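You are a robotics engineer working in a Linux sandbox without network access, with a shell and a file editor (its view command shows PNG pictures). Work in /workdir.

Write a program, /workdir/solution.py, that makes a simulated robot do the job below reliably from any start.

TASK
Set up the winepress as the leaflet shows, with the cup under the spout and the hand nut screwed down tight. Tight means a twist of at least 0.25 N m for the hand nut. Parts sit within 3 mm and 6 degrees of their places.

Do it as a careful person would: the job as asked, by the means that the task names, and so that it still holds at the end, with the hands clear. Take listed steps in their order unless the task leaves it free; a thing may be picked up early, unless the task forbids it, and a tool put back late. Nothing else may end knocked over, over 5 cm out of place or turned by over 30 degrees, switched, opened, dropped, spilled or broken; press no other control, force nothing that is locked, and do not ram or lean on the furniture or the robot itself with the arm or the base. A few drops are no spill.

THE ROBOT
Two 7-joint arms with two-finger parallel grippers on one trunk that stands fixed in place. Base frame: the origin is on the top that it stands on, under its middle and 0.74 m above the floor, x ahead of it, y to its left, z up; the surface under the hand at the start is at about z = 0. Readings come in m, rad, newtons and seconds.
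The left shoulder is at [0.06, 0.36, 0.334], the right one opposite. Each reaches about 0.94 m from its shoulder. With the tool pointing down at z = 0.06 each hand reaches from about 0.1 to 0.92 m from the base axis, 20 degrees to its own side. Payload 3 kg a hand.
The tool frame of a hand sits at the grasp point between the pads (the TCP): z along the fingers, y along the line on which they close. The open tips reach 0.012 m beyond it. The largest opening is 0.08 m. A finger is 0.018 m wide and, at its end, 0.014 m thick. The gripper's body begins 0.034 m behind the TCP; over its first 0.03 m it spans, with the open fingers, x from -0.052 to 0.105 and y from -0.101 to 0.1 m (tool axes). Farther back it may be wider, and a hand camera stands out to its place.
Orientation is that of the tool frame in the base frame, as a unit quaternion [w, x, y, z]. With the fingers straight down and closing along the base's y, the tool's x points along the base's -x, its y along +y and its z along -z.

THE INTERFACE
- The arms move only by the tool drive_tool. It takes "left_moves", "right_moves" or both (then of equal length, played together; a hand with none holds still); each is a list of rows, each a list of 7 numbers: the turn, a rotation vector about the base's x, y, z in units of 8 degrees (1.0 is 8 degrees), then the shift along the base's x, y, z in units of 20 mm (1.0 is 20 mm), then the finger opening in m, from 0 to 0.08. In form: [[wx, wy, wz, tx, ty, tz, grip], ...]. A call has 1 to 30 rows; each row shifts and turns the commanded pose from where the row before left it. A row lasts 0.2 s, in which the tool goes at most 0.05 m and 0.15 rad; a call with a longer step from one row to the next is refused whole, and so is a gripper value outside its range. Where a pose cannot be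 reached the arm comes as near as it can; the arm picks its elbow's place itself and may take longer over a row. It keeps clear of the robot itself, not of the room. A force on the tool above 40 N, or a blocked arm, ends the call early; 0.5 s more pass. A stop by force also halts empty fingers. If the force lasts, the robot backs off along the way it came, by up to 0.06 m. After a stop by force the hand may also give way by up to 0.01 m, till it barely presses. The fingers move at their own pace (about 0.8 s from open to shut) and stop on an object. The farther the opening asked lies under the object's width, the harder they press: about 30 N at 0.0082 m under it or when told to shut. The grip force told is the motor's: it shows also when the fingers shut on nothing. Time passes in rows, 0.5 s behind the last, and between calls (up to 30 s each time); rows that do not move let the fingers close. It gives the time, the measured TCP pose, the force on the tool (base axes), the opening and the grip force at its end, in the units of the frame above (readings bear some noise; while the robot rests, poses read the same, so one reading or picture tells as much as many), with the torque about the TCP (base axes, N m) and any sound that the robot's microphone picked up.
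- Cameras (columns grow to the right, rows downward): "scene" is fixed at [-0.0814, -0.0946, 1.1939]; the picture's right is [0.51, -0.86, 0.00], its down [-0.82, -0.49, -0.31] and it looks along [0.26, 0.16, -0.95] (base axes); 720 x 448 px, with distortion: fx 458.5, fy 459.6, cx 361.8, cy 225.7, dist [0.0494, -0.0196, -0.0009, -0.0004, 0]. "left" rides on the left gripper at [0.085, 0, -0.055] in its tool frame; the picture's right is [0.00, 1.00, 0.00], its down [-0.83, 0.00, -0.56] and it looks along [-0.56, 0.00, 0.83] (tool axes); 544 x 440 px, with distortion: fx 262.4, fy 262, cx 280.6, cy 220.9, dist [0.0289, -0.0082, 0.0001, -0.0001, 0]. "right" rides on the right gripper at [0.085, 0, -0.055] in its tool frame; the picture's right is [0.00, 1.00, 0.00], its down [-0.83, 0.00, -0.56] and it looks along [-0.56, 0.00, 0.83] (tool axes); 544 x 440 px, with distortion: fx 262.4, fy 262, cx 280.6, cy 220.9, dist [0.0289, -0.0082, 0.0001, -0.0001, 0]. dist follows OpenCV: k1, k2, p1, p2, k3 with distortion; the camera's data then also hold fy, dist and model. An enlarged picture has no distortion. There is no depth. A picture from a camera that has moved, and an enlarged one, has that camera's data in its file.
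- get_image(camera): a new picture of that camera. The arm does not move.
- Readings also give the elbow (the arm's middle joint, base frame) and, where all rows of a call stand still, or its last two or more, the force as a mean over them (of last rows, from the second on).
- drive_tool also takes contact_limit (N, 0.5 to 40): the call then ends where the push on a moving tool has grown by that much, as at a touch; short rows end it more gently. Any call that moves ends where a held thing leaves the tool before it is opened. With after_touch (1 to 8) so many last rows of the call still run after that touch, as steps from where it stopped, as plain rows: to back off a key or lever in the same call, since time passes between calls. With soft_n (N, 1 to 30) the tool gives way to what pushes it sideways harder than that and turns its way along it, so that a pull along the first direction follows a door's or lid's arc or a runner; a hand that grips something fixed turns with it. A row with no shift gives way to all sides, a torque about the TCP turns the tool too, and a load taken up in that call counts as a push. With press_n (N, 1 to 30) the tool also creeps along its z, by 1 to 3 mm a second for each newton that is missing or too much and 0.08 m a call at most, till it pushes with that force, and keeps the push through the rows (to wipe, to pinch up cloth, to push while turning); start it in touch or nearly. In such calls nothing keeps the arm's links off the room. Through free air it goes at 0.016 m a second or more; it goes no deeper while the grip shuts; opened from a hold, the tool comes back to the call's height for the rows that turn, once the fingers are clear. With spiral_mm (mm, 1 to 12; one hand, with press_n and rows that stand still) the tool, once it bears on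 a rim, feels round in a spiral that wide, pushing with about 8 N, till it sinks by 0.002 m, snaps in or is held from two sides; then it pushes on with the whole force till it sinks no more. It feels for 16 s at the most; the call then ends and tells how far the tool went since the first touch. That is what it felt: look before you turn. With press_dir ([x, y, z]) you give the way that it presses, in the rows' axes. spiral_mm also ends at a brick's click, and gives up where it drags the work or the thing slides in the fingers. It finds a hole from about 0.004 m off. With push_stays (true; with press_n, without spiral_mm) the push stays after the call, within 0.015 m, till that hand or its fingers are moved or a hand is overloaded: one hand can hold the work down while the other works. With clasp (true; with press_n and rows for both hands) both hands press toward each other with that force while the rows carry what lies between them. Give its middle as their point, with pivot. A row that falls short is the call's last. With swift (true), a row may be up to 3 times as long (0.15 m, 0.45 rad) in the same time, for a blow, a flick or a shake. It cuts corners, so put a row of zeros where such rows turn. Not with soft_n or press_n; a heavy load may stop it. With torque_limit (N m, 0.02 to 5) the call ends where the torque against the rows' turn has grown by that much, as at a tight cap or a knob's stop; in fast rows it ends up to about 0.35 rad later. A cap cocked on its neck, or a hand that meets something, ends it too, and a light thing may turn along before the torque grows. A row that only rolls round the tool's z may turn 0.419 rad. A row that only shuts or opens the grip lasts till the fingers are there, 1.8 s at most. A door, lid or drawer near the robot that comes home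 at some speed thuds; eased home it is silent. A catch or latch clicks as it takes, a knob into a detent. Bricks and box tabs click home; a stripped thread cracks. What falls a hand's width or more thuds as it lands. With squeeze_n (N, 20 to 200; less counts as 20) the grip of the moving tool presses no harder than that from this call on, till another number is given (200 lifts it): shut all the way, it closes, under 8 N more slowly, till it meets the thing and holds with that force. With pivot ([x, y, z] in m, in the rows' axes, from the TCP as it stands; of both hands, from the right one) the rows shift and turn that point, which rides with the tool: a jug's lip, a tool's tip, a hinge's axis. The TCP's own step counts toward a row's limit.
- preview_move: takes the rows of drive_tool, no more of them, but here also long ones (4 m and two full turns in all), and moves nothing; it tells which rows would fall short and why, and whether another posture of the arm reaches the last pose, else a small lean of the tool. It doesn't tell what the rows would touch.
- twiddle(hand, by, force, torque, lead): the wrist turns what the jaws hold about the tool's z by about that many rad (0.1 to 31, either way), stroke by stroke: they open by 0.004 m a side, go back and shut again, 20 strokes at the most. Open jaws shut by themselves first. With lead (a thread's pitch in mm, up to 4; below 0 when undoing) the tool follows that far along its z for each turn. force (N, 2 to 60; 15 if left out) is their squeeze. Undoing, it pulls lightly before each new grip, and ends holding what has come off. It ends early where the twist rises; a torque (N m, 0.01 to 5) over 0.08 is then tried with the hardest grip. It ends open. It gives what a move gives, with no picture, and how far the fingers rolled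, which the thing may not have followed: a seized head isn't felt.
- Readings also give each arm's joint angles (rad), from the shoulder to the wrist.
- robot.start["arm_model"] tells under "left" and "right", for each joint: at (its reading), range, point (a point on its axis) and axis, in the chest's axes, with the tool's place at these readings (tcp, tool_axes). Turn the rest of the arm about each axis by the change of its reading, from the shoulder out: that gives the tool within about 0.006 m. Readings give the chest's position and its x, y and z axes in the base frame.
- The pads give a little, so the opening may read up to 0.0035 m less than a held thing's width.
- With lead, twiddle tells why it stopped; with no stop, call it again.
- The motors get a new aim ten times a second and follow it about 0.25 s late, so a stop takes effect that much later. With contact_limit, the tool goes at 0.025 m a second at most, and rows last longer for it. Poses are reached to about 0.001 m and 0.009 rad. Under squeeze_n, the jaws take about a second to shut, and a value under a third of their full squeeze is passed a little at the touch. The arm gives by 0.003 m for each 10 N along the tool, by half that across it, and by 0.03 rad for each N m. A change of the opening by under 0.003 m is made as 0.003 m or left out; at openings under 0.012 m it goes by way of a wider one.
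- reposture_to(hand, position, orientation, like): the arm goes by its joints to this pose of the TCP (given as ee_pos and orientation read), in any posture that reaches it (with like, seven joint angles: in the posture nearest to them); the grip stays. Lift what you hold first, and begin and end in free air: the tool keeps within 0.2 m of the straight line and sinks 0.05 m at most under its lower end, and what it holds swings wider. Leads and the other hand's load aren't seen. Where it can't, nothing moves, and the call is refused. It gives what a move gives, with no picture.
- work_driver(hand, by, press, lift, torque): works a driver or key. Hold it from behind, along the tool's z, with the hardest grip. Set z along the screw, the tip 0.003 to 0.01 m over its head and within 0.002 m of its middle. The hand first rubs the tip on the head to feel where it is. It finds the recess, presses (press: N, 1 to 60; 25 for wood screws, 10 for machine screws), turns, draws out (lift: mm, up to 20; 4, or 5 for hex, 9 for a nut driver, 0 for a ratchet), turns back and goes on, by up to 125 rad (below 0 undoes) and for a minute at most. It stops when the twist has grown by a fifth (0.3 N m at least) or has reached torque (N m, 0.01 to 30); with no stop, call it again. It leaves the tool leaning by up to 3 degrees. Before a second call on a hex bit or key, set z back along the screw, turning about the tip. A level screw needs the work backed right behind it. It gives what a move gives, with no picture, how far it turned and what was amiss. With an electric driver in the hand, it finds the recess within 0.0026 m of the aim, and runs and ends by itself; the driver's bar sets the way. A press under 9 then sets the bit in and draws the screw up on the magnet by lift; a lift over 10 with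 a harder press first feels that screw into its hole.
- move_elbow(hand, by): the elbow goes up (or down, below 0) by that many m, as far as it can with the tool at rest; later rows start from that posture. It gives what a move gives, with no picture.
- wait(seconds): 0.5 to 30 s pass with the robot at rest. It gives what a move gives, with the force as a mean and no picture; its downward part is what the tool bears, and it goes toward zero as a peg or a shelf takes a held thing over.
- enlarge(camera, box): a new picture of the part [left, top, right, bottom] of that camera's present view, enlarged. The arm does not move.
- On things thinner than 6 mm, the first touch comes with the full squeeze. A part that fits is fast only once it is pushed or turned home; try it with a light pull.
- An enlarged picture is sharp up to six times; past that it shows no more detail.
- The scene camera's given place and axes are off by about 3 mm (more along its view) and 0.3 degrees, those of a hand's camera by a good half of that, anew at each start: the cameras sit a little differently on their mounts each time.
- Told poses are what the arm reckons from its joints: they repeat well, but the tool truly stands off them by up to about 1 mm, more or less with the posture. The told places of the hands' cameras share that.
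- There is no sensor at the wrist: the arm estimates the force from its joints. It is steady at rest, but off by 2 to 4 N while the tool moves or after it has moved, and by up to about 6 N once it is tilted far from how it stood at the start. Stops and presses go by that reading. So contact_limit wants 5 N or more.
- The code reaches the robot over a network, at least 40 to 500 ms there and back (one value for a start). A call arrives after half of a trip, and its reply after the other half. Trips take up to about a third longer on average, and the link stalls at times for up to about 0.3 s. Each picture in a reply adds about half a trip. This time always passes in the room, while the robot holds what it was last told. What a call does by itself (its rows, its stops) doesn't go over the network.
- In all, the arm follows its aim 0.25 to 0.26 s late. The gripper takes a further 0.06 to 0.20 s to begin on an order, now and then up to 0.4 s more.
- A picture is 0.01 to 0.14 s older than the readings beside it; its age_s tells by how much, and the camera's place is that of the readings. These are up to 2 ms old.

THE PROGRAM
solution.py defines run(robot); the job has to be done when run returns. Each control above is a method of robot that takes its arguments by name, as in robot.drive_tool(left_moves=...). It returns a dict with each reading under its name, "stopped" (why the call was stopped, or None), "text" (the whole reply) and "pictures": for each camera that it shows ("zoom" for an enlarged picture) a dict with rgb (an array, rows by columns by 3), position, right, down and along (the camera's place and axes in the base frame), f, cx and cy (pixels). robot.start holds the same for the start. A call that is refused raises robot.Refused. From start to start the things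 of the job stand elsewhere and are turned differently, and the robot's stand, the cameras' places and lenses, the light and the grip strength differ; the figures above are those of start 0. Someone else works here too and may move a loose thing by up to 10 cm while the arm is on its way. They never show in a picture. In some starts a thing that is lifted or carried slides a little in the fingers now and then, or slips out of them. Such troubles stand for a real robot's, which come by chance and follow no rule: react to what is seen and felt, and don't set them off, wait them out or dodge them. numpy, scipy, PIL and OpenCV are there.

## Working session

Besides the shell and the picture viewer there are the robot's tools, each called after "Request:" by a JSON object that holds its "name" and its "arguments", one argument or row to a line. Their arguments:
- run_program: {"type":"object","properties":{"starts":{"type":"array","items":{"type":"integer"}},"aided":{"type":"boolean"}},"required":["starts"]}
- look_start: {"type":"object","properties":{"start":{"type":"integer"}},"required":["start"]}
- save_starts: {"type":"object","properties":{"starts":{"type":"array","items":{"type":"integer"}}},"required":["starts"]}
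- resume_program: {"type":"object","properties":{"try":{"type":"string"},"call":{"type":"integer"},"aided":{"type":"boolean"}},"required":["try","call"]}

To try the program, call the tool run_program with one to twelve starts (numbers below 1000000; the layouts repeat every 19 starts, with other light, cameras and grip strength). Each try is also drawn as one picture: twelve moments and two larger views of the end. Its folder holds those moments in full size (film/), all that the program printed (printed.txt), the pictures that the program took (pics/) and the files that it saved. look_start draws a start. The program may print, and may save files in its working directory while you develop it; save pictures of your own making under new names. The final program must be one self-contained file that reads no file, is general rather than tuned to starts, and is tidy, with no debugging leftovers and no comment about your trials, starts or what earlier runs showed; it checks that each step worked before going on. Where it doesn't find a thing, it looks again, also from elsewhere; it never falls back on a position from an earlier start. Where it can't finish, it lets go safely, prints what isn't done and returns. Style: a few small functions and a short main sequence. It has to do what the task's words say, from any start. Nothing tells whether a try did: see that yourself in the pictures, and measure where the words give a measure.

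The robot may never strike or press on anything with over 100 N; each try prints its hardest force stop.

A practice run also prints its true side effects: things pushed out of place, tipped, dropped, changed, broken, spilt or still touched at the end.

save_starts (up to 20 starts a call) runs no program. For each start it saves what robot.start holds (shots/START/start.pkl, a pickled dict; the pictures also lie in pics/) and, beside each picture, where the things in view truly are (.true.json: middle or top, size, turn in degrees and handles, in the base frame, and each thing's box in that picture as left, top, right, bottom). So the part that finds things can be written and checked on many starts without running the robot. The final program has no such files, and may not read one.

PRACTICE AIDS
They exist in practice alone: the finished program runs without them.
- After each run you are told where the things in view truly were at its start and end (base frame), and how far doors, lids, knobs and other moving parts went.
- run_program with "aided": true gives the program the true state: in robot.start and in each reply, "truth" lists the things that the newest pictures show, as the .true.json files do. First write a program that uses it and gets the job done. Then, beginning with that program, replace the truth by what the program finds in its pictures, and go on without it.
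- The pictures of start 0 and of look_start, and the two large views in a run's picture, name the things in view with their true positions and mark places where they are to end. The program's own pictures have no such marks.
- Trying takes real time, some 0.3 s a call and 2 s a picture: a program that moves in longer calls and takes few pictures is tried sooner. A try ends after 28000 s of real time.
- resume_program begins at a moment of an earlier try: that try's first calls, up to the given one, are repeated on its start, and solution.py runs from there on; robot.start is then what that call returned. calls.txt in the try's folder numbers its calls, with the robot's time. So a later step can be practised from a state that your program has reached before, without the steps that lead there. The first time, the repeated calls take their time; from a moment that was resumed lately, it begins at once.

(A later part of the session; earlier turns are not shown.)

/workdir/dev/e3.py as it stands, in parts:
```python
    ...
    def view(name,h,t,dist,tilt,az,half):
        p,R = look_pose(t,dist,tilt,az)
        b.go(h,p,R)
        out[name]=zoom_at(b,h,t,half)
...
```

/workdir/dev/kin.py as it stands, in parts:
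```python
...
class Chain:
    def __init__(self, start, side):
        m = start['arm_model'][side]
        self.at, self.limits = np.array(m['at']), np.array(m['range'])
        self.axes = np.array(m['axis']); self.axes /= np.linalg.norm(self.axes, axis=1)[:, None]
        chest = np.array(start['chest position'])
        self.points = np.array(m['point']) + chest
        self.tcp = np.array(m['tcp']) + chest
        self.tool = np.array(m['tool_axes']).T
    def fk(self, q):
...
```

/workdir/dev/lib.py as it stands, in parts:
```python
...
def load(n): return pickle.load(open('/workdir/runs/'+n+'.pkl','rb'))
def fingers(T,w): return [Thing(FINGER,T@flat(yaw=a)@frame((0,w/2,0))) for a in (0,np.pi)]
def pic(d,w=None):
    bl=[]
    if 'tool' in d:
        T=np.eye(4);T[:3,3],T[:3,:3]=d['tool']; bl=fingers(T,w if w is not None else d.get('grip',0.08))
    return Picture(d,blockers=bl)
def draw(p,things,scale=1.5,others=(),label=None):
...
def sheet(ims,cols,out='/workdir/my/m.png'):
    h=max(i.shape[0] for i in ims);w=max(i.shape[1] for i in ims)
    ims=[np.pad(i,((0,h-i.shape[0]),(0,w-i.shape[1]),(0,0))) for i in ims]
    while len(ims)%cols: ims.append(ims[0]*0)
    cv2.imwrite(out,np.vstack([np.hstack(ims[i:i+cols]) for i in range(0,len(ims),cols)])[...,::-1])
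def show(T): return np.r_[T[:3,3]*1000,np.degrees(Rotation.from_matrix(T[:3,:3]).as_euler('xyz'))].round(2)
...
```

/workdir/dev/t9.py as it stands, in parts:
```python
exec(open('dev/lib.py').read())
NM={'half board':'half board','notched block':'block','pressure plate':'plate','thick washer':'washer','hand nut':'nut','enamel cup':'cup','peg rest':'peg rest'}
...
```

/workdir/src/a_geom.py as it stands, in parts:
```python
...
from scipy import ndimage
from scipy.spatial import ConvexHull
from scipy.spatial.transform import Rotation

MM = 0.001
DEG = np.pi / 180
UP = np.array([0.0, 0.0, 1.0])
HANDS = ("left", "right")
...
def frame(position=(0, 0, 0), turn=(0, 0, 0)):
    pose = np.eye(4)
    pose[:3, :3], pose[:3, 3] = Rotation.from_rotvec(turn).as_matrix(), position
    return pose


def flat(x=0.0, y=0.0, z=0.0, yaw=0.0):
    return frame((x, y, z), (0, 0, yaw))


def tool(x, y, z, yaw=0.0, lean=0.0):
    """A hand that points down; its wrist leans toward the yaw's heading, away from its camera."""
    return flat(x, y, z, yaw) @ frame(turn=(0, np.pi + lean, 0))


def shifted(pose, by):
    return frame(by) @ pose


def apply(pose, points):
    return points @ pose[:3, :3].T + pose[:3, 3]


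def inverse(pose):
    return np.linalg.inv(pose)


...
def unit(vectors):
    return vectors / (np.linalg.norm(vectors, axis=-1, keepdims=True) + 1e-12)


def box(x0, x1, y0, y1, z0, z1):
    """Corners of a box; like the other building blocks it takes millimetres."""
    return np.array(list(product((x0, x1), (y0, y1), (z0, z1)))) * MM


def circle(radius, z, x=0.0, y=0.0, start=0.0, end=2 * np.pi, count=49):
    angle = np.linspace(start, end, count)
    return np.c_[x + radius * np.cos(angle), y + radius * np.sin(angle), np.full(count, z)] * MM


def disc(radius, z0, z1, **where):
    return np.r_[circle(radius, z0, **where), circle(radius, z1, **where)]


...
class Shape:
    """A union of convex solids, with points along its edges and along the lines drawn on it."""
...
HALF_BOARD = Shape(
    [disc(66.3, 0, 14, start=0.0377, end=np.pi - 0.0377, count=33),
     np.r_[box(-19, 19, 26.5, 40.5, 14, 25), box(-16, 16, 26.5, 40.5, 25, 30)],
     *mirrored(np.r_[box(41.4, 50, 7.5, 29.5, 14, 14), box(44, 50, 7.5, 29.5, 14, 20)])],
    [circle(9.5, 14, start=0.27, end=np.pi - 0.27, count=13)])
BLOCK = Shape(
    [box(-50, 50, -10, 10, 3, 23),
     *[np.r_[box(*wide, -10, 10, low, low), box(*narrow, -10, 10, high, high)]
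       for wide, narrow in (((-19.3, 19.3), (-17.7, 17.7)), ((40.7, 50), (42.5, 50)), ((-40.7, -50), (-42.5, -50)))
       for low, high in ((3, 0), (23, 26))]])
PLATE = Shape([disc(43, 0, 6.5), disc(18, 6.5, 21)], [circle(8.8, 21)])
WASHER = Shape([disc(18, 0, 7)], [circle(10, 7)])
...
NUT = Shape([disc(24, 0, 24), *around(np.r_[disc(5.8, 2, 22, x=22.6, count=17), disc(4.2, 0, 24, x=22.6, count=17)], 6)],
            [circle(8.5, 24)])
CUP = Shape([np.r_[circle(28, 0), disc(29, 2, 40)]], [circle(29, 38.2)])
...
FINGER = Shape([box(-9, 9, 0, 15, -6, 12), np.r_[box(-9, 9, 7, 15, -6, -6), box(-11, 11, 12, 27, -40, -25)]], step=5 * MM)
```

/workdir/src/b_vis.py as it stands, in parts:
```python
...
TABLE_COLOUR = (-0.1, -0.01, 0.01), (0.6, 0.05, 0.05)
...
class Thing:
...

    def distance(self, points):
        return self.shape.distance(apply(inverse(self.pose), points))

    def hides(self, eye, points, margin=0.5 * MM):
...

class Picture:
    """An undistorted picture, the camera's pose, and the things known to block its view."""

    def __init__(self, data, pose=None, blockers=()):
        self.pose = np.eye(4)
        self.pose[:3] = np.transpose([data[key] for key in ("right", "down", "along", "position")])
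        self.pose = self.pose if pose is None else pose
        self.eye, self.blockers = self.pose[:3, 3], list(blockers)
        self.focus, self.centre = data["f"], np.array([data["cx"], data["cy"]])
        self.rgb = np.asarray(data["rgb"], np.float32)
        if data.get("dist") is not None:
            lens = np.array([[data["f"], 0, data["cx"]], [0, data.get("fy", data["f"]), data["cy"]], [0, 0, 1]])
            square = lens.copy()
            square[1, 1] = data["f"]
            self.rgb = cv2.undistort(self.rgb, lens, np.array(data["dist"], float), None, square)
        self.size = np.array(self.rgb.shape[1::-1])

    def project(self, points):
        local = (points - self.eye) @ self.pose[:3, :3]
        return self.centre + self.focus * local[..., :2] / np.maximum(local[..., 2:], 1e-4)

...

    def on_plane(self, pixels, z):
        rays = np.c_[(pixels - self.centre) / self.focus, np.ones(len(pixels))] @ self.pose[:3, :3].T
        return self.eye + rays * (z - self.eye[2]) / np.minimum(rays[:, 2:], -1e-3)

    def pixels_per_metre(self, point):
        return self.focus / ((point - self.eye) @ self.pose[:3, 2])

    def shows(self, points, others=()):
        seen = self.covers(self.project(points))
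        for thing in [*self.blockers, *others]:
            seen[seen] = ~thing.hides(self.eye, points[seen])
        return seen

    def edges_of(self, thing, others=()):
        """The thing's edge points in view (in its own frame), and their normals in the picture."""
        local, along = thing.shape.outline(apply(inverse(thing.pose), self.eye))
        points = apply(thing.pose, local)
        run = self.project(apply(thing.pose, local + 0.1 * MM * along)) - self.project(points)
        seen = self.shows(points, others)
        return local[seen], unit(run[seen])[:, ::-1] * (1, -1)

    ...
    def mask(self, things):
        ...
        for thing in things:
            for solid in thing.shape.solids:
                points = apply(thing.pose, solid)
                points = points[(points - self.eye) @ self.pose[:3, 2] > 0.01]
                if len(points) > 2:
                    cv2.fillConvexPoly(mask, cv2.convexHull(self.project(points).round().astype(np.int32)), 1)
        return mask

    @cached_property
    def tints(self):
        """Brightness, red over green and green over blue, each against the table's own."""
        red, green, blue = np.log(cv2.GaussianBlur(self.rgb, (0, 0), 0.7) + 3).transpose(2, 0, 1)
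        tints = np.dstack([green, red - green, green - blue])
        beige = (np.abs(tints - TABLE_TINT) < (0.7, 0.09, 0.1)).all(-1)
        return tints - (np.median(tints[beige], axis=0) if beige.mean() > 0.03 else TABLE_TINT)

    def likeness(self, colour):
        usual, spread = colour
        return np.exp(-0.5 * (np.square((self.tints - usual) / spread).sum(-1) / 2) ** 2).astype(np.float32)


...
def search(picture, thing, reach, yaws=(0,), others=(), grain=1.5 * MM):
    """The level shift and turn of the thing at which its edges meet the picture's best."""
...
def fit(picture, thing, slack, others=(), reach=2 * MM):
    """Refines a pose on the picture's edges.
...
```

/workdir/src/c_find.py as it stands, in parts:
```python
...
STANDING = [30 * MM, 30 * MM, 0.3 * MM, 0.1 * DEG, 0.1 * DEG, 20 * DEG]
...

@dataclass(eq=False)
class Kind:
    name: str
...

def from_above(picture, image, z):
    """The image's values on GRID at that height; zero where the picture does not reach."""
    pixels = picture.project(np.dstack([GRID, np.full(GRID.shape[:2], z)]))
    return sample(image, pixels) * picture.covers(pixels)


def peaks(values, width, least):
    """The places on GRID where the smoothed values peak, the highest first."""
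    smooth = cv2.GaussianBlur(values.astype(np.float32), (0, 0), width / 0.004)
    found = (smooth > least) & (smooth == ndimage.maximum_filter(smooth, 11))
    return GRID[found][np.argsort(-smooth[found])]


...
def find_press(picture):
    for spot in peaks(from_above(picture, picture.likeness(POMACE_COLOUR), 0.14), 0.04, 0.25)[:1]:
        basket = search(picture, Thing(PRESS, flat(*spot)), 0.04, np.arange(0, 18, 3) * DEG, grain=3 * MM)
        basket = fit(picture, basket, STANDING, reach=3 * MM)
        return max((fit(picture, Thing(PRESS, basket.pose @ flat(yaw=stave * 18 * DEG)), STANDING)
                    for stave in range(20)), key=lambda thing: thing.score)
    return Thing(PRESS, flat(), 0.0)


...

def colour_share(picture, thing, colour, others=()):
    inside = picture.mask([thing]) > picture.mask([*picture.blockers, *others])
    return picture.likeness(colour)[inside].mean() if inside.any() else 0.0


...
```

```bash
cd /workdir; python3 - <<'E'
s=open('src/c_find.py').read()
a=s.index('@dataclass(eq=False)\nclass Kind'); b=s.index('def from_above(')
s=s[:a]+s[b:]
a=s.index('def colour_share(')
s=s[:a]+'''def refit(picture, thing, reach, swing=0.0, others=()):
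    """Finds a standing thing again, within that reach and swing of where it is thought to be."""
    yaws = np.linspace(-swing, swing, 2 * round(swing / (5 * DEG)) + 1)
    return fit(picture, search(picture, thing, reach, yaws, others, max(1.5 * MM, reach / 10)), STANDING, others)


def guesses(picture, kind, known):
    """Poses on the table, outside the known things, at which a part of that kind may be."""
    table = cv2.erode((picture.likeness(TABLE_COLOUR) > 0.5).astype(np.uint8), np.ones((7, 7)))
    if table.any():
        cv2.fillConvexPoly(table, cv2.convexHull(cv2.findNonZero(table)), 1)
    free = table > cv2.dilate(picture.mask([*picture.blockers, *known]), np.ones((5, 5)))
    tinted = from_above(picture, picture.likeness(kind.colour) * free, 0.015)
    yaws = np.arange(0, 360 / kind.turns, 8) * DEG if kind.turns else [0]
    for spot in peaks(tinted, 0.3 * kind.shape.radius, 0.15)[:8]:
        for stance in kind.stances:
            guess = Thing(kind.shape, flat(*(spot - apply(stance, kind.shape.middle)[:2])) @ stance)
            if picture.has_good_view(guess, known, 0.5):
                guess = search(picture, guess, 0.012 + 0.3 * kind.shape.radius, yaws, known, 2.5 * MM)
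                yield fit(picture, guess, STANDING, known, 3 * MM)
'''
s=s.replace("range(20)), key","range(20)), key")
open('src/c_find.py','w').write(s)
s=open('src/b_vis.py').read()
s=s.replace('''    def edges_of(self''','''    def has_good_view(self, thing, others=(), share=0.95):
        line_of_sight = self.eye - thing.middle
        return (np.linalg.norm(line_of_sight) < 0.8 and unit(line_of_sight)[2] > 0.45
                and self.shows(apply(thing.pose, thing.shape.corners), others).mean() >= share)

    def edges_of(self''')
s=s.replace('''    def __init__(self, data, pose=None, blockers=()):
        self.pose = np.eye(4)
        self.pose[:3] = np.transpose([data[key] for key in ("right", "down", "along", "position")])
        self.pose = self.pose if pose is None else pose
        self.eye, self.blockers = self.pose[:3, 3], list(blockers)
''','''    def __init__(self, data, pose, blockers=()):
        self.data, self.pose, self.eye, self.blockers = data, pose, pose[:3, 3], list(blockers)
''')
a=s.index('        if data.get("dist")'); b=s.index('        self.size =')
s=s[:a]+s[b:]
s=s.replace('''    def project(self, points):''','''    def relative_to(self, origin):
        """The same picture, with all places told in that frame."""
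        back = inverse(origin)
        return Picture(self.data, back @ self.pose, [Thing(each.shape, back @ each.pose) for each in self.blockers])

    def project(self, points):''')
s=s.replace('''class Picture:''','''def camera_pose(data):
    pose = np.eye(4)
    pose[:3] = np.transpose([data[key] for key in ("right", "down", "along", "position")])
    return pose


class Picture:''')
a=s.index('    def on_plane('); b=s.index('    def pixels_per_metre')
s=s[:a]+s[b:]
open('src/b_vis.py','w').write(s)
s=open('dev/lib.py').read()
s=s.replace("    return Picture(d,blockers=bl)","""    if d.get('dist') is not None:
        K=np.array([[d['f'],0,d['cx']],[0,d['fy'],d['cy']],[0,0,1]]);K2=K.copy();K2[1,1]=d['f']
        d={**d,'rgb':cv2.undistort(d['rgb'],K,np.array(d['dist'],float),None,K2)}
    return Picture(d,camera_pose(d),bl)""")
s=s.replace("def fingers(T,w): return [Thing(FINGER,T@flat(yaw=a)@frame((0,w/2,0))) for a in (0,np.pi)]\n","")
open('dev/lib.py','w').write(s)
s=open('src/a_geom.py').read()
s=s.replace("from scipy.spatial import ConvexHull\n","from scipy.optimize import least_squares\nfrom scipy.sparse.csgraph import shortest_path\nfrom scipy.spatial import ConvexHull, cKDTree\n")
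open('src/a_geom.py','w').write(s)
E
cat > src/d_parts.py <<'E'


# ---------------------------------------------------------------- the parts and their seats

@dataclass(eq=False)
class Kind:
    """A kind of loose part. turns: in how many turns about its axis it looks the same (0: in any)."""
    name: str
    shape: Shape
    count: int
    colour: tuple
    turns: int
    width: float
    stances: tuple = (flat(),)

    def same_poses(self, pose):
        count = self.turns or 24
        return [pose @ flat(yaw=2 * np.pi * i / count) for i in range(count)]


PLATES = Kind("pressure plate", PLATE, 1, ((-1.3, -0.02, -0.1), (0.35, 0.05, 0.06)), 0, 0.036)
NUTS = Kind("hand nut", NUT, 1, ((-0.75, 0.68, -0.02), (0.5, 0.2, 0.1)), 6, 0.05)
HALF_BOARDS = Kind("half board", HALF_BOARD, 2, ((-0.2, 0.22, 0.28), (0.22, 0.05, 0.08)), 1, 0.014)
BLOCKS = Kind("block", BLOCK, 4, ((-0.7, 0.28, 0.2), (0.35, 0.09, 0.14)), 2, 0.02)
WASHERS = Kind("washer", WASHER, 1, ((-0.2, 0.17, 0.56), (0.4, 0.08, 0.13)), 0, 0.036, (flat(z=0.008),))
CUPS = Kind("cup", CUP, 1, ((-0.4, -0.02, -0.09), (0.4, 0.035, 0.045)), 0, 0.058)
KINDS = (PLATES, NUTS, HALF_BOARDS, BLOCKS, WASHERS, CUPS)


@dataclass(eq=False)
class Step:
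    """A step of the leaflet.

    seats: where the parts go, in the press's frame (x from the spindle toward the spout).
    grasps: poses of the hand in the part's frame that leave it room at the seat.
    way: offsets from the seat through which the part comes in; it is aligned at the last one.
    """
    name: str
    kind: Kind
    seats: list
    grasps: list
    way: list
    play: float = 6 * MM


STEPS = [
    Step("cup under the spout", CUPS, [flat(0.1464, 0, 0.012, np.pi)],
         [tool(0, 0, 0.029, lean=-25 * DEG), tool(0, 0, 0.029, np.pi, 45 * DEG)],
         [(-0.07, 0, 0.09), (-0.055, 0, 0.003), (0, 0, 0.003)], 14 * MM),
    Step("half boards", HALF_BOARDS, [flat(z=0.14), flat(z=0.14, yaw=np.pi)],
         [tool(0.014, 0.0335, 0.0295, 0, 30 * DEG), tool(-0.014, 0.0335, 0.0295, np.pi, 30 * DEG)],
         [(0, 0.02, 0.125), (0, 0.02, 0.034), (0, 0.002, 0.032)], 5 * MM),
    Step("lower blocks", BLOCKS, [flat(0.03, 0, 0.154, np.pi / 2), flat(-0.03, 0, 0.154, np.pi / 2)],
         [tool(0.049, 0, 0.0272, lean=20 * DEG), tool(0.0505, 0, 0.025)],
         [(0, 0, 0.115), (0, 0, 0.024)]),
    Step("upper blocks", BLOCKS, [flat(0, 0.03, 0.174), flat(0, -0.03, 0.174)],
         [tool(0.034, 0, 0.023, lean=20 * DEG), tool(0.04, 0, 0.021)],
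         [(0, 0, 0.095), (0, 0, 0.015)]),
    Step("pressure plate", PLATES, [flat(z=0.2)], [tool(0, 0, 0.021)], [(0, 0, 0.085), (0, 0, 0.053)], 12 * MM),
    Step("washer", WASHERS, [flat(z=0.221)], [tool(0, 0, 0.012)], [(0, 0, 0.065), (0, 0, 0.032)], 12 * MM),
    Step("hand nut", NUTS, [flat(z=0.238)], [tool(0, 0, 0.017, 30 * DEG)], [(0, 0, 0.05), (0, 0, 0.015)], 14 * MM),
]
NUT_DOWN = flat(z=0.228)
E
cat > src/e_arm.py <<'E'


# ---------------------------------------------------------------- the arms

EASY = np.array([0, -0.3, 0, 2.3, 0, 1.2, -0.8])
PARKED = np.array([-0.5, -1.0, 0, 2.2, 0, 1.94, -0.3])
CAMERA = frame((0.085, 0, -0.055), (0, -34.17 * DEG, 0)) @ flat(yaw=np.pi / 2)
HAND_SPHERES = np.array(
    [(0, y, z, 21) for y in range(-82, 83, 20) for z in (-54, -85)]
    + [(-36, 0, -57, 21), (-36, 0, -70, 21), (88, 0, -61, 24), (55, 0, -79, 14), (0, 0, -130, 48), (0, 0, -185, 52),
       (0, 62, -130, 28), (0, -62, -130, 28)]) * MM
FINGER_SPHERES = np.array([(3, 7.5, 4.5, 7.5), (-3, 7.5, 4.5, 7.5), (0, 9, -7, 9), (0, 16, -22, 12)]) * MM


def fingers(pose, opening):
    return [Thing(FINGER, pose @ flat(yaw=yaw) @ flat(y=opening / 2)) for yaw in (0, np.pi)]


def aimed(orientation, target, distance):
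    """The hand's pose, turned like the one given, that puts the target in the middle of its camera's view."""
    return shifted(orientation, target - apply(orientation @ CAMERA, distance * UP))


class Arm:
    """An arm's kinematics, for many postures at once."""

    def __init__(self, start, hand):
        model, chest = start["arm_model"][hand], np.array(start["chest position"])
        self.at, self.limits = np.array(model["at"]), np.transpose(model["range"])
        self.points, self.axes = model["point"] + chest, unit(np.array(model["axis"], float))
        self.tool = frame(model["tcp"] + chest, Rotation.from_matrix(np.transpose(model["tool_axes"])).as_rotvec())

    def forward(self, postures):
        """The hand's poses, and each joint's place and axis."""
        turn, shift, points, axes = np.tile(np.eye(3), (len(postures), 1, 1)), 0, [], []
        for point, axis, angle in zip(self.points, self.axes, (postures - self.at).T):
            points.append(turn @ point + shift), axes.append(turn @ axis)
            turn = turn @ Rotation.from_rotvec(angle[:, None] * axis).as_matrix()
            shift = points[-1] - turn @ point
        poses = np.tile(np.eye(4), (len(postures), 1, 1))
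        poses[:, :3, :3], poses[:, :3, 3] = turn, shift
        return poses @ self.tool, np.stack(points, 1), np.stack(axes, 1)

    def solve(self, postures, goals, rounds, ease=0.0):
        """Postures near the given ones that reach the goals, and by how much they miss them."""
        for left in range(rounds, -1, -1):
            poses, points, axes = self.forward(postures)
            turn = Rotation.from_matrix(goals[:, :3, :3] @ poses[:, :3, :3].transpose(0, 2, 1)).as_rotvec()
            miss = np.c_[goals[:, :3, 3] - poses[:, :3, 3], turn]
            if not left:
                return postures, np.abs(miss).max(1)
            moves = np.concatenate([np.cross(axes, poses[:, None, :3, 3] - points), axes], 2)
            undo = moves @ np.linalg.inv(moves.transpose(0, 2, 1) @ moves + 1e-4 * np.eye(6))
            low, high = np.maximum(0.5 - np.abs(postures[None] - self.limits[:, None]), 0)
            wish = (ease if left > 4 else 0) * ((EASY - postures) * (0, 0.2, 1, 0, 1, 0.2, 0.1) + 8 * (low - high))
            step = wish + (undo @ (miss - (wish[:, None] @ moves)[:, 0])[..., None])[..., 0]
            postures = np.clip(postures + step / np.maximum(1, np.abs(step).max(1, keepdims=True) / 0.3), *self.limits)

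    def postures_for(self, goals, swivel):
        side, reach = np.sign(self.axes[0, 2]), goals[:, :2, 3] - self.points[0, :2]
        heading, yaw = np.arctan2(reach[:, 1], reach[:, 0]), np.arctan2(-goals[:, 0, 1], goals[:, 1, 1])
        postures = np.tile(EASY, (len(goals), 1))
        postures[:, 0], postures[:, 2] = side * heading - swivel, swivel
        postures[:, 6] += (side * (heading - yaw) - EASY[6] + np.pi) % (2 * np.pi) - np.pi
        return self.solve(np.clip(postures, *self.limits), goals, 30, 0.15 * (swivel == 0))

    def spheres(self, postures, opening, load=None):
        """Centres and radii of spheres that wrap the arm, its hand and what that carries."""
        poses, points, axes = self.forward(postures)
        jaw = FINGER_SPHERES + (0, opening / 2, 0, 0)
        parts = [HAND_SPHERES, jaw, jaw * (1, -1, 1, 1)]
        if load:
            parts.append(np.c_[apply(load.pose, load.shape.skin), np.zeros(len(load.shape.skin))])
        hand = np.concatenate(parts)
        shoulder, elbow, wrist, roll = points[:, 1], points[:, 3], points[:, 5], points[:, 6]
        links = [((shoulder + 3 * points[:, 2]) / 4, 0.075), (points[:, 2], 0.075), (elbow, 0.1),
                 (0.7 * elbow + 0.3 * wrist, 0.075), (wrist, 0.06), (roll - 0.11 * poses[:, :3, 2], 0.06)]
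        links += [(share * elbow + (1 - share) * wrist + side * axes[:, 5], 0.058)
                  for share in (0, 0.2, 0.45) for side in (-0.06, 0.06)]
        centres = np.concatenate([hand[:, :3] @ poses[:, :3, :3].transpose(0, 2, 1) + poses[:, None, :3, 3],
                                  np.stack([centre for centre, _ in links], 1)], 1)
        return centres, np.r_[hand[:, 3], [radius for _, radius in links]]


@dataclass
class Mover:
    """Plans for one arm among obstacles, each given with the berth it wants, and the other arm's spheres."""
    arm: Arm
    opening: float
    load: Thing
    obstacles: list
    other_arm: tuple

    def clearance(self, postures, floor):
        centres, radii = self.arm.spheres(postures, self.opening, self.load)
        room = np.full(centres.shape[:2], 0.05)
        radii = np.broadcast_to(radii, room.shape)
        for thing, berth in self.obstacles:
            near = np.linalg.norm(centres - thing.middle, axis=-1) - radii < thing.shape.radius + berth + 0.05
            room[near] = np.minimum(room[near], thing.distance(centres[near]) - radii[near] - berth)
        distance, which = cKDTree(self.other_arm[0][0]).query(centres, 3)
        room = np.minimum(room, (distance - self.other_arm[1][which]).min(-1) - radii - 0.04)
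        return np.minimum(room, 5 * (centres[..., 2] - radii - floor)).min(1)

    def trace(self, postures, ways, floor=-5 * MM):
        """Follows each way in straight lines; gives how comfortable that is, or -inf where it cannot be done."""
        trail, worst = [postures], 0
        for a, b in zip(ways.transpose(1, 0, 2, 3), ways.transpose(1, 0, 2, 3)[1:]):
            count = int(np.linalg.norm((b - a)[:, :3, 3], axis=1).max() / 0.04) + 1
            for share in np.arange(1, count + 1) / count:
                goals = b.copy()
                goals[:, :3, 3] = (a + share * (b - a))[:, :3, 3]
                postures, miss = self.arm.solve(postures, goals, 3)
                trail.append(postures)
                worst = np.maximum(worst, miss)
        trail = np.array(trail)
        slack = np.minimum(trail - self.arm.limits[0] - (0, 0, 0, 0.35, 0, 0, 0), self.arm.limits[1] - trail).min((0, 2))
        able = (worst < MM) & (slack > 0.04)
        room = np.full(len(ways), -1.0)
        if able.any():
            room[able] = self.clearance(trail[:, able].reshape(-1, 7), floor).reshape(len(trail), -1).min(0)
        comfort = np.minimum(slack / 0.3, 1) + np.minimum(room / 0.015, 1) - 0.1 * np.abs(trail[-1][:, [2, 4]]).sum(1)
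        return np.where(able & (room > 0), comfort, -np.inf)

    def rate(self, ways):
        """For each way, the comfort of the best posture to begin it in, and that posture."""
        ways = np.array(ways)
        comforts, starts = np.full(len(ways), -np.inf), np.zeros((len(ways), 7))
        for swivel in (0, 0.9, -0.9):
            postures, miss = self.arm.postures_for(ways[:, 0], swivel)
            tried = np.flatnonzero((miss < MM) & (comforts < 1.5))
            if len(tried):
                comfort = self.trace(postures[tried], ways[tried])
                better = tried[comfort > comforts[tried]]
                comforts[tried], starts[better] = np.maximum(comforts[tried], comfort), postures[better]
        return comforts, starts

    def route(self, start, goal, floor):
        """Postures to go through, joint by joint, from the start to the goal; None if there is no free route."""
        ends = np.array([start, goal] * 3)
        raised = self.arm.forward(ends)[0]
        raised[:, 2, 3] = np.maximum(raised[:, 2, 3] + np.repeat((0.05, 0.1, 0.15), 2), np.repeat((0.2, 0.33, 0.45), 2))
        folded = [np.r_[posture[0], PARKED[1:6], posture[6]] for posture in (start, goal, (start + goal) / 2)]
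        nodes = np.r_[ends[:2], self.arm.solve(ends, raised, 12)[0], folded, [PARKED, EASY]]
        a, b = np.triu_indices(len(nodes), 1)
        shares = np.linspace(0, 1, 21)[:, None, None]
        room = self.clearance((nodes[a] + shares * (nodes[b] - nodes[a])).reshape(-1, 7), floor).reshape(21, -1)
        free = room.min(0) > np.minimum(0, np.where(a == 0, room[0] - MM, 0))
        cost = np.zeros((len(nodes), len(nodes)))
        cost[a, b] = free * (0.5 + np.abs(nodes[a] - nodes[b]).max(1) + 30 * np.maximum(0.03 - room, 0).sum(0))
        length, before = shortest_path(cost, directed=False, return_predecessors=True, indices=0)
        if np.isinf(length[1]):
            return None
        route = [1]
        while before[route[0]] != 0:
            route.insert(0, before[route[0]])
        return nodes[route]
E
python3 - <<'E'
s=open('/workdir/src/a_geom.py').read()
s=s.replace('''    def distance(self, points):
        """A lower''','''    @cached_property
    def skin(self):
        """About sixty points spread over the edges."""
        return self.edges[::len(self.edges) // 60 + 1, 0]

    def distance(self, points):
        """A lower''')
s=s.replace('''    def distance(self, points):
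        """A lower bound of each point's distance from the shape, negative inside."""
        return np.min([(points @ p[:, :3].T + p[:, 3]).max(-1) for p in self.planes], axis=0)''','''    def distance(self, points):
        """A lower bound of each point's distance from the shape, negative inside."""
        return np.min([(points @ planes[:, :3].T + planes[:, 3]).max(-1) for planes in self.planes], axis=0)''')
s+='''PRESS_BULK = Shape([box(-115, 194, -105, 105, 0, 17), disc(101, 12, 82, count=25), box(95, 131, -11, 11, 60, 72),
                    disc(79, 82, 165, count=25), disc(8.5, 165, 247, count=9)], step=1)
LEAFLET_BULK = Shape([np.r_[box(-210, 210, -96, 96, 0, 3), box(-210, 210, 52, 56, 265, 266)]], step=1)
WALL = Shape([box(0, 300, -1500, 1500, -100, 1500)], step=1)
ARM_BASE = Shape([disc(85, 0, 400, count=13), box(-160, 80, -100, 100, 0, 40)], step=1)
POLE = Shape([disc(55, 0, 70, count=13), box(-110, 75, -30, 30, 60, 130), box(-250, 45, -35, 35, 100, 1100)], step=1)
'''
open('/workdir/src/a_geom.py','w').write(s)
E
cat > dev/t10.py <<'E'
exec(open('dev/lib.py').read())
S=pickle.load(open('shots/0/start.pkl','rb'))
for h in HANDS:
    T=frame(S[h+'_ee_pos'],Rotation.from_quat(np.roll(S[h+'_orientation'],-1)).as_rotvec())
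    print((inverse(T)@camera_pose(S['pictures'][h])).round(4)); 
print(CAMERA.round(4))
ims=[]
for s,c in ((14,'scene'),(18,'scene'),(5,'scene'),(16,'scene')):
    S=pickle.load(open(f'shots/{s}/start.pkl','rb')); p=pic(S['pictures'][c]); im=cv2.resize(p.rgb.astype(np.uint8),None,fx=1.2,fy=1.2)
    for h in HANDS:
        C,R=Arm(S,h).spheres(np.array([S[h+'_joint angles']]),0.08)
        for c,r in zip(C[0],R): cv2.circle(im,tuple((p.project(c)*1.2).astype(int)),max(1,int(r*p.pixels_per_metre(c)*1.2)),(255,0,0),1)
    for t in (Thing(POLE,flat()),Thing(ARM_BASE,flat(0.06,0.36)),Thing(ARM_BASE,flat(0.06,-0.36))):
        for so in t.shape.solids: cv2.polylines(im,[cv2.convexHull((p.project(apply(t.pose,so))*1.2).astype(np.int32))],True,(0,255,255),1)
    ims.append(im)
sheet(ims,2)
E
python3 dev/t10.py
```

```text
[[-0.0008 -0.8276 -0.5613  0.0833]
 [ 1.     -0.0012  0.0003 -0.0005]
 [-0.0009 -0.5613  0.8276 -0.0555]
 [ 0.      0.      0.      1.    ]]
[[-0.0003 -0.8273 -0.5618  0.0852]
 [ 1.     -0.0007  0.0005  0.0009]
 [-0.0008 -0.5618  0.8273 -0.0559]
 [ 0.      0.      0.      1.    ]]
[[ 0.     -0.8274 -0.5617  0.085 ]
 [ 1.      0.      0.      0.    ]
 [ 0.     -0.5617  0.8274 -0.055 ]
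 [ 0.      0.      0.      1.    ]]
```

View /workdir/my/m.png

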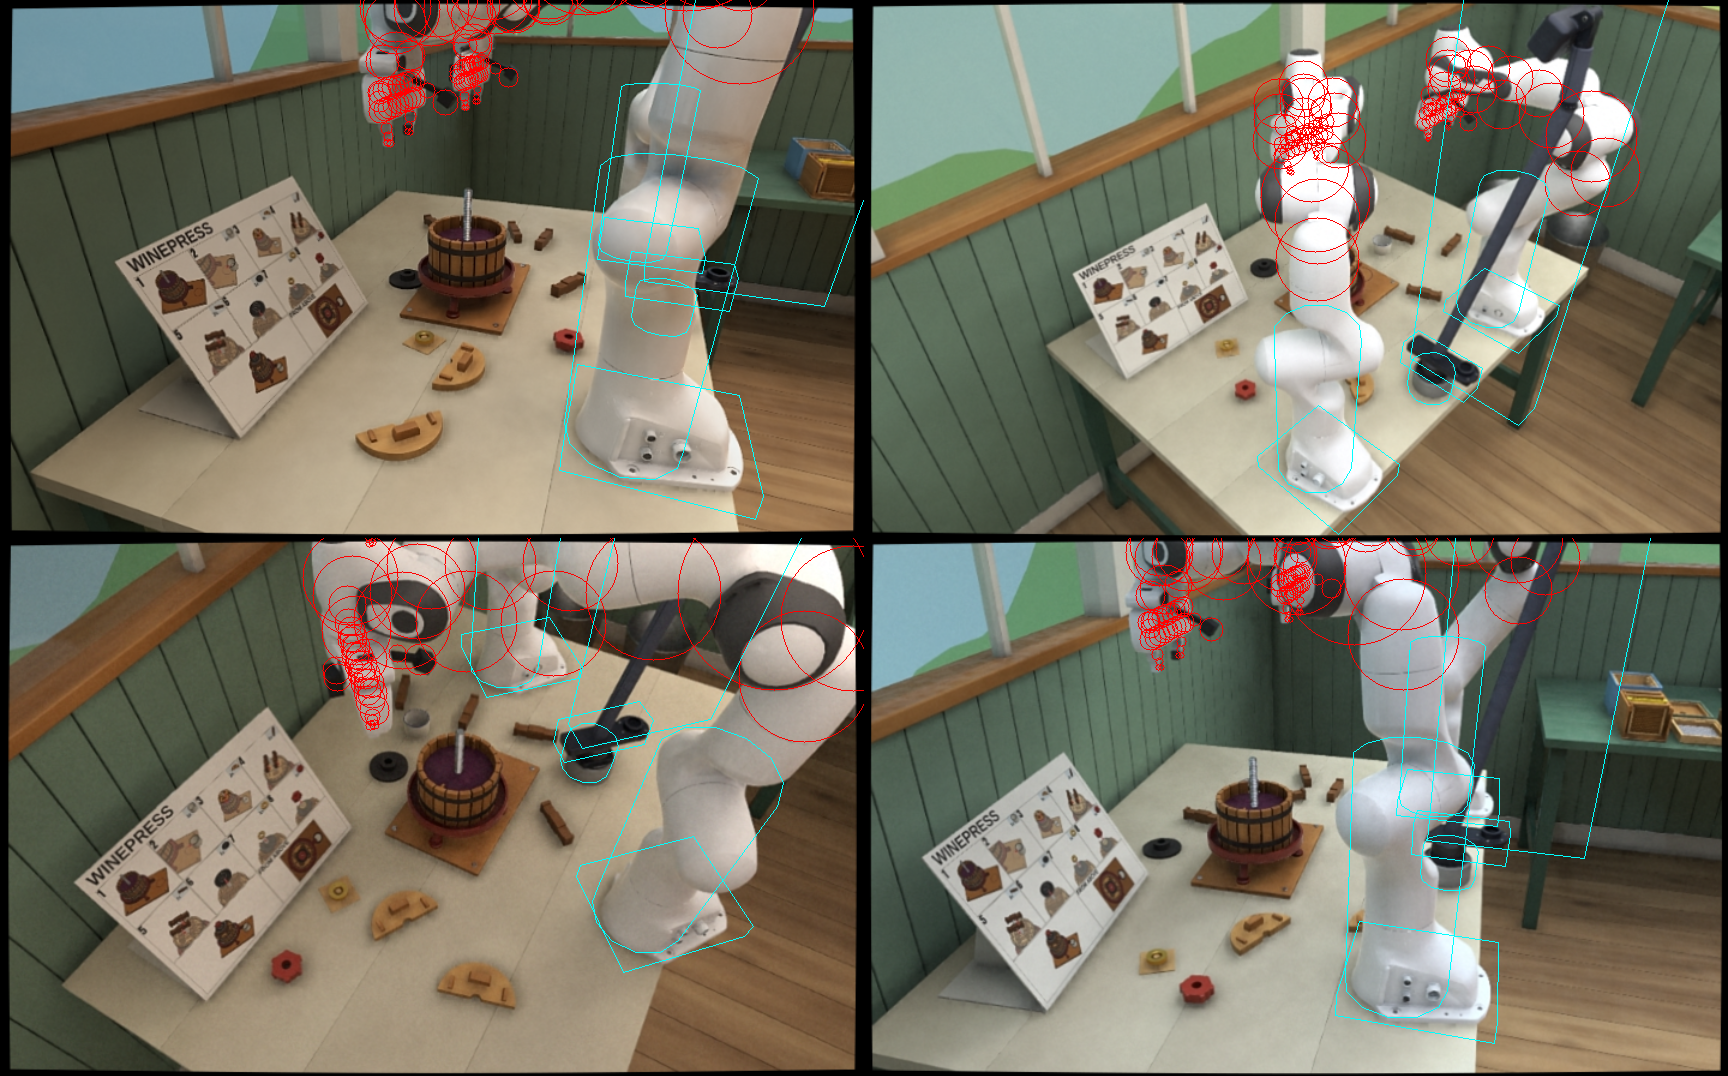

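```bash
cd /workdir; cat > dev/t11.py <<'E'
exec(open('dev/lib.py').read())
for s in (0,1,2,3,6,8,9):
    E=load(f'010_start{s}/e8'); P=None
    for k in ('wide1_left','wide2_left','wide1_right','wide2_right'):
        d=E[k]; p=pic(d); T=np.eye(4);T[:3,3],T[:3,:3]=d['tool']
        if P is None: P=find_press(p)
        q=Picture(d,T@CAMERA,p.blockers)
        print(s,k,show(inverse(T@CAMERA)@p.pose),[show(fit(x,refit(x,P,0.008),[3*MM]*3+[.4*DEG]*3).pose) for x in (p,q)])
E
python3 dev/t11.py
```

```text
0 wide1_left [-0.6   1.71 -0.44  0.08  0.   -0.03] [array([396.27,  51.03,  -0.59,   0.01,   0.06, -90.07]), array([395.11,  51.69,  -0.84,   0.05,   0.06, -90.1 ])]
0 wide2_left [ 0.85  1.3  -0.39  0.05 -0.04 -0.15] [array([396.43,  48.49,   0.43,   0.02,   0.02, -89.9 ]), array([395.63,  48.95,   0.28,   0.04,   0.02, -90.04])]
0 wide1_right [ 0.7  -0.07 -1.07 -0.01  0.06  0.06] [array([393.79,  50.17,   1.13,  -0.04,  -0.11, -90.09]), array([393.37,  48.43,   0.76,  -0.03,  -0.1 , -89.98])]
0 wide2_right [ 0.16  0.6  -0.83 -0.03  0.04 -0.04] [array([394.51,  49.62,   1.3 ,   0.  ,  -0.08, -89.96]), array([394.52,  48.64,   1.06,   0.01,  -0.07, -89.99])]
1 wide1_left [-1.53 -0.59 -0.44 -0.08 -0.    0.05] [array([393.29,  47.53,   1.82,  -0.08,  -0.01, -89.79]), array([393.5 ,  49.23,   1.58,  -0.1 ,  -0.02, -89.75])]
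1 wide2_left [-1.03  0.8  -0.66 -0.12 -0.1   0.03] [array([392.86,  48.26,   1.93,   0.01,  -0.03, -89.91]), array([393.53,  50.78,   1.62,   0.01,   0.03, -89.85])]
1 wide1_right [-0.21  0.56 -0.29  0.02 -0.06  0.09] [array([396.01,  47.57,   0.27,  -0.01,  -0.07, -90.08]), array([395.07,  48.41,   0.23,  -0.01,  -0.06, -89.98])]
1 wide2_right [-0.26  0.22 -0.59  0.   -0.    0.04] [array([395.69,  49.2 ,  -0.07,   0.04,  -0.03, -90.05]), array([395.34,  49.21,  -0.35,   0.04,  -0.02, -90.01])]
2 wide1_left [-1.4  -1.02 -0.12 -0.12 -0.06  0.04] [array([397.1 ,  50.38,   0.54,   0.1 ,   0.07, -89.97]), array([397.4 ,  52.48,   0.4 ,   0.07,   0.1 , -89.95])]
2 wide2_left [-0.94  0.42 -0.65 -0.13 -0.06 -0.11] [array([397.38,  45.89,   1.42,   0.1 ,  -0.11, -89.59]), array([398.06,  47.84,   1.13,   0.11,  -0.06, -89.69])]
2 wide1_right [ 0.44  0.89 -0.39  0.07 -0.13  0.  ] [array([394.43,  46.2 ,   0.07,   0.06,  -0.04, -90.42]), array([394.04,  47.05,  -0.01,   0.06,  -0.04, -90.44])]
2 wide2_right [-0.55  0.09 -0.67 -0.02 -0.06 -0.06] [array([395.44,  45.85,   0.06,   0.09,  -0.  , -89.78]), array([394.48,  46.13,  -0.18,   0.08,   0.  , -89.88])]
3 wide1_left [-0.83  1.03 -0.47 -0.05 -0.08  0.07] [array([394.99, -51.4 ,  -0.56,  -0.02,  -0.11, -90.02]), array([393.98, -49.49,  -0.71,  -0.03,  -0.11, -89.93])]
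3 wide2_left [ 0.59  1.48 -0.32 -0.09 -0.04  0.03] [array([395.42, -49.78,   0.45,   0.  ,  -0.11, -90.01]), array([394.06, -47.99,   0.37,   0.  ,  -0.09, -89.98])]
3 wide1_right [ 0.57  0.16 -0.69  0.13  0.01 -0.02] [array([392.72, -55.  ,  -0.27,   0.02,  -0.14, -90.15]), array([393.62, -55.85,  -0.6 ,   0.06,  -0.15, -90.14])]
3 wide2_right [ 0.41  1.07 -0.75  0.02 -0.04  0.05] [array([397.28, -52.  ,   0.27,   0.06,  -0.08, -89.73]), array([396.98, -52.81,   0.05,   0.07,  -0.09, -89.71])]
6 wide1_left [ 0.44  0.99 -0.82  0.11  0.01  0.1 ] [array([394.61,  51.22,  -1.58,  -0.01,  -0.05, -90.21]), array([394.95,  50.97,  -1.98,   0.03,  -0.05, -90.08])]
6 wide2_left [ 2.23 -0.28 -0.28 -0.14 -0.39 -0.04] [array([395.1 ,  48.9 ,  -0.81,  -0.04,  -0.  , -90.21]), array([395.55,  50.08,  -0.93,   0.04,   0.08, -90.16])]
6 wide1_right [ 0.26 -0.57 -0.46  0.06 -0.06  0.1 ] [array([391.21,  50.39,   0.28,  -0.06,  -0.08, -90.07]), array([391.63,  50.68,   0.19,  -0.05,  -0.07, -89.97])]
6 wide2_right [ 0.36 -0.25 -0.5  -0.04  0.04  0.11] [array([390.9 ,  48.06,   0.62,  -0.03,  -0.09, -89.86]), array([391.32,  47.69,   0.43,  -0.03,  -0.1 , -89.76])]
8 wide1_left [-0.78 -1.51 -0.72 -0.04  0.01 -0.06] [array([393.6 ,  51.65,  -2.15,   0.01,   0.01, -89.86]), array([394.56,  52.54,  -2.02,   0.01,  -0.01, -89.91])]
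8 wide2_left [-1.83 -0.31 -0.43 -0.2   0.09 -0.11] [array([393.06,  48.73,  -1.46,   0.03,   0.05, -89.63]), array([393.16,  50.52,  -1.52,   0.04,   0.05, -89.74])]
8 wide1_right [-0.48  0.48 -0.51 -0.17 -0.03 -0.02] [array([395.55,  48.45,   1.34,  -0.05,  -0.14, -90.04]), array([393.77,  48.78,   1.45,  -0.07,  -0.14, -89.92])]
8 wide2_right [-1.04 -0.31 -0.72 -0.13 -0.14 -0.1 ] [array([397.52,  47.89,   2.02,   0.04,  -0.14, -89.16]), array([395.52,  48.29,   1.77,   0.01,  -0.13, -89.25])]
9 wide1_left [-0.83  1.61 -0.54 -0.03 -0.1   0.06] [array([399.06,  52.01,   0.66,   0.04,  -0.01, -90.17]), array([397.51,  53.91,   0.23,   0.05,   0.01, -90.08])]
9 wide2_left [ 0.61  1.09 -1.23 -0.18 -0.05  0.01] [array([400.11,  46.9 ,   1.32,  -0.  ,  -0.13, -90.16]), array([398.66,  49.01,   0.73,  -0.01,  -0.08, -90.03])]
9 wide1_right [ 0.84  0.08 -0.41 -0.05 -0.13 -0.03] [array([394.86,  49.14,   0.8 ,   0.  ,  -0.07, -90.2 ]), array([394.56,  49.39,   0.87,  -0.01,  -0.06, -90.2 ])]
9 wide2_right [ 0.11  0.22 -0.36 -0.1  -0.03  0.1 ] [array([394.62,  47.97,   1.23,  -0.04,  -0.08, -90.12]), array([393.94,  47.18,   1.13,  -0.05,  -0.09, -90.04])]
```

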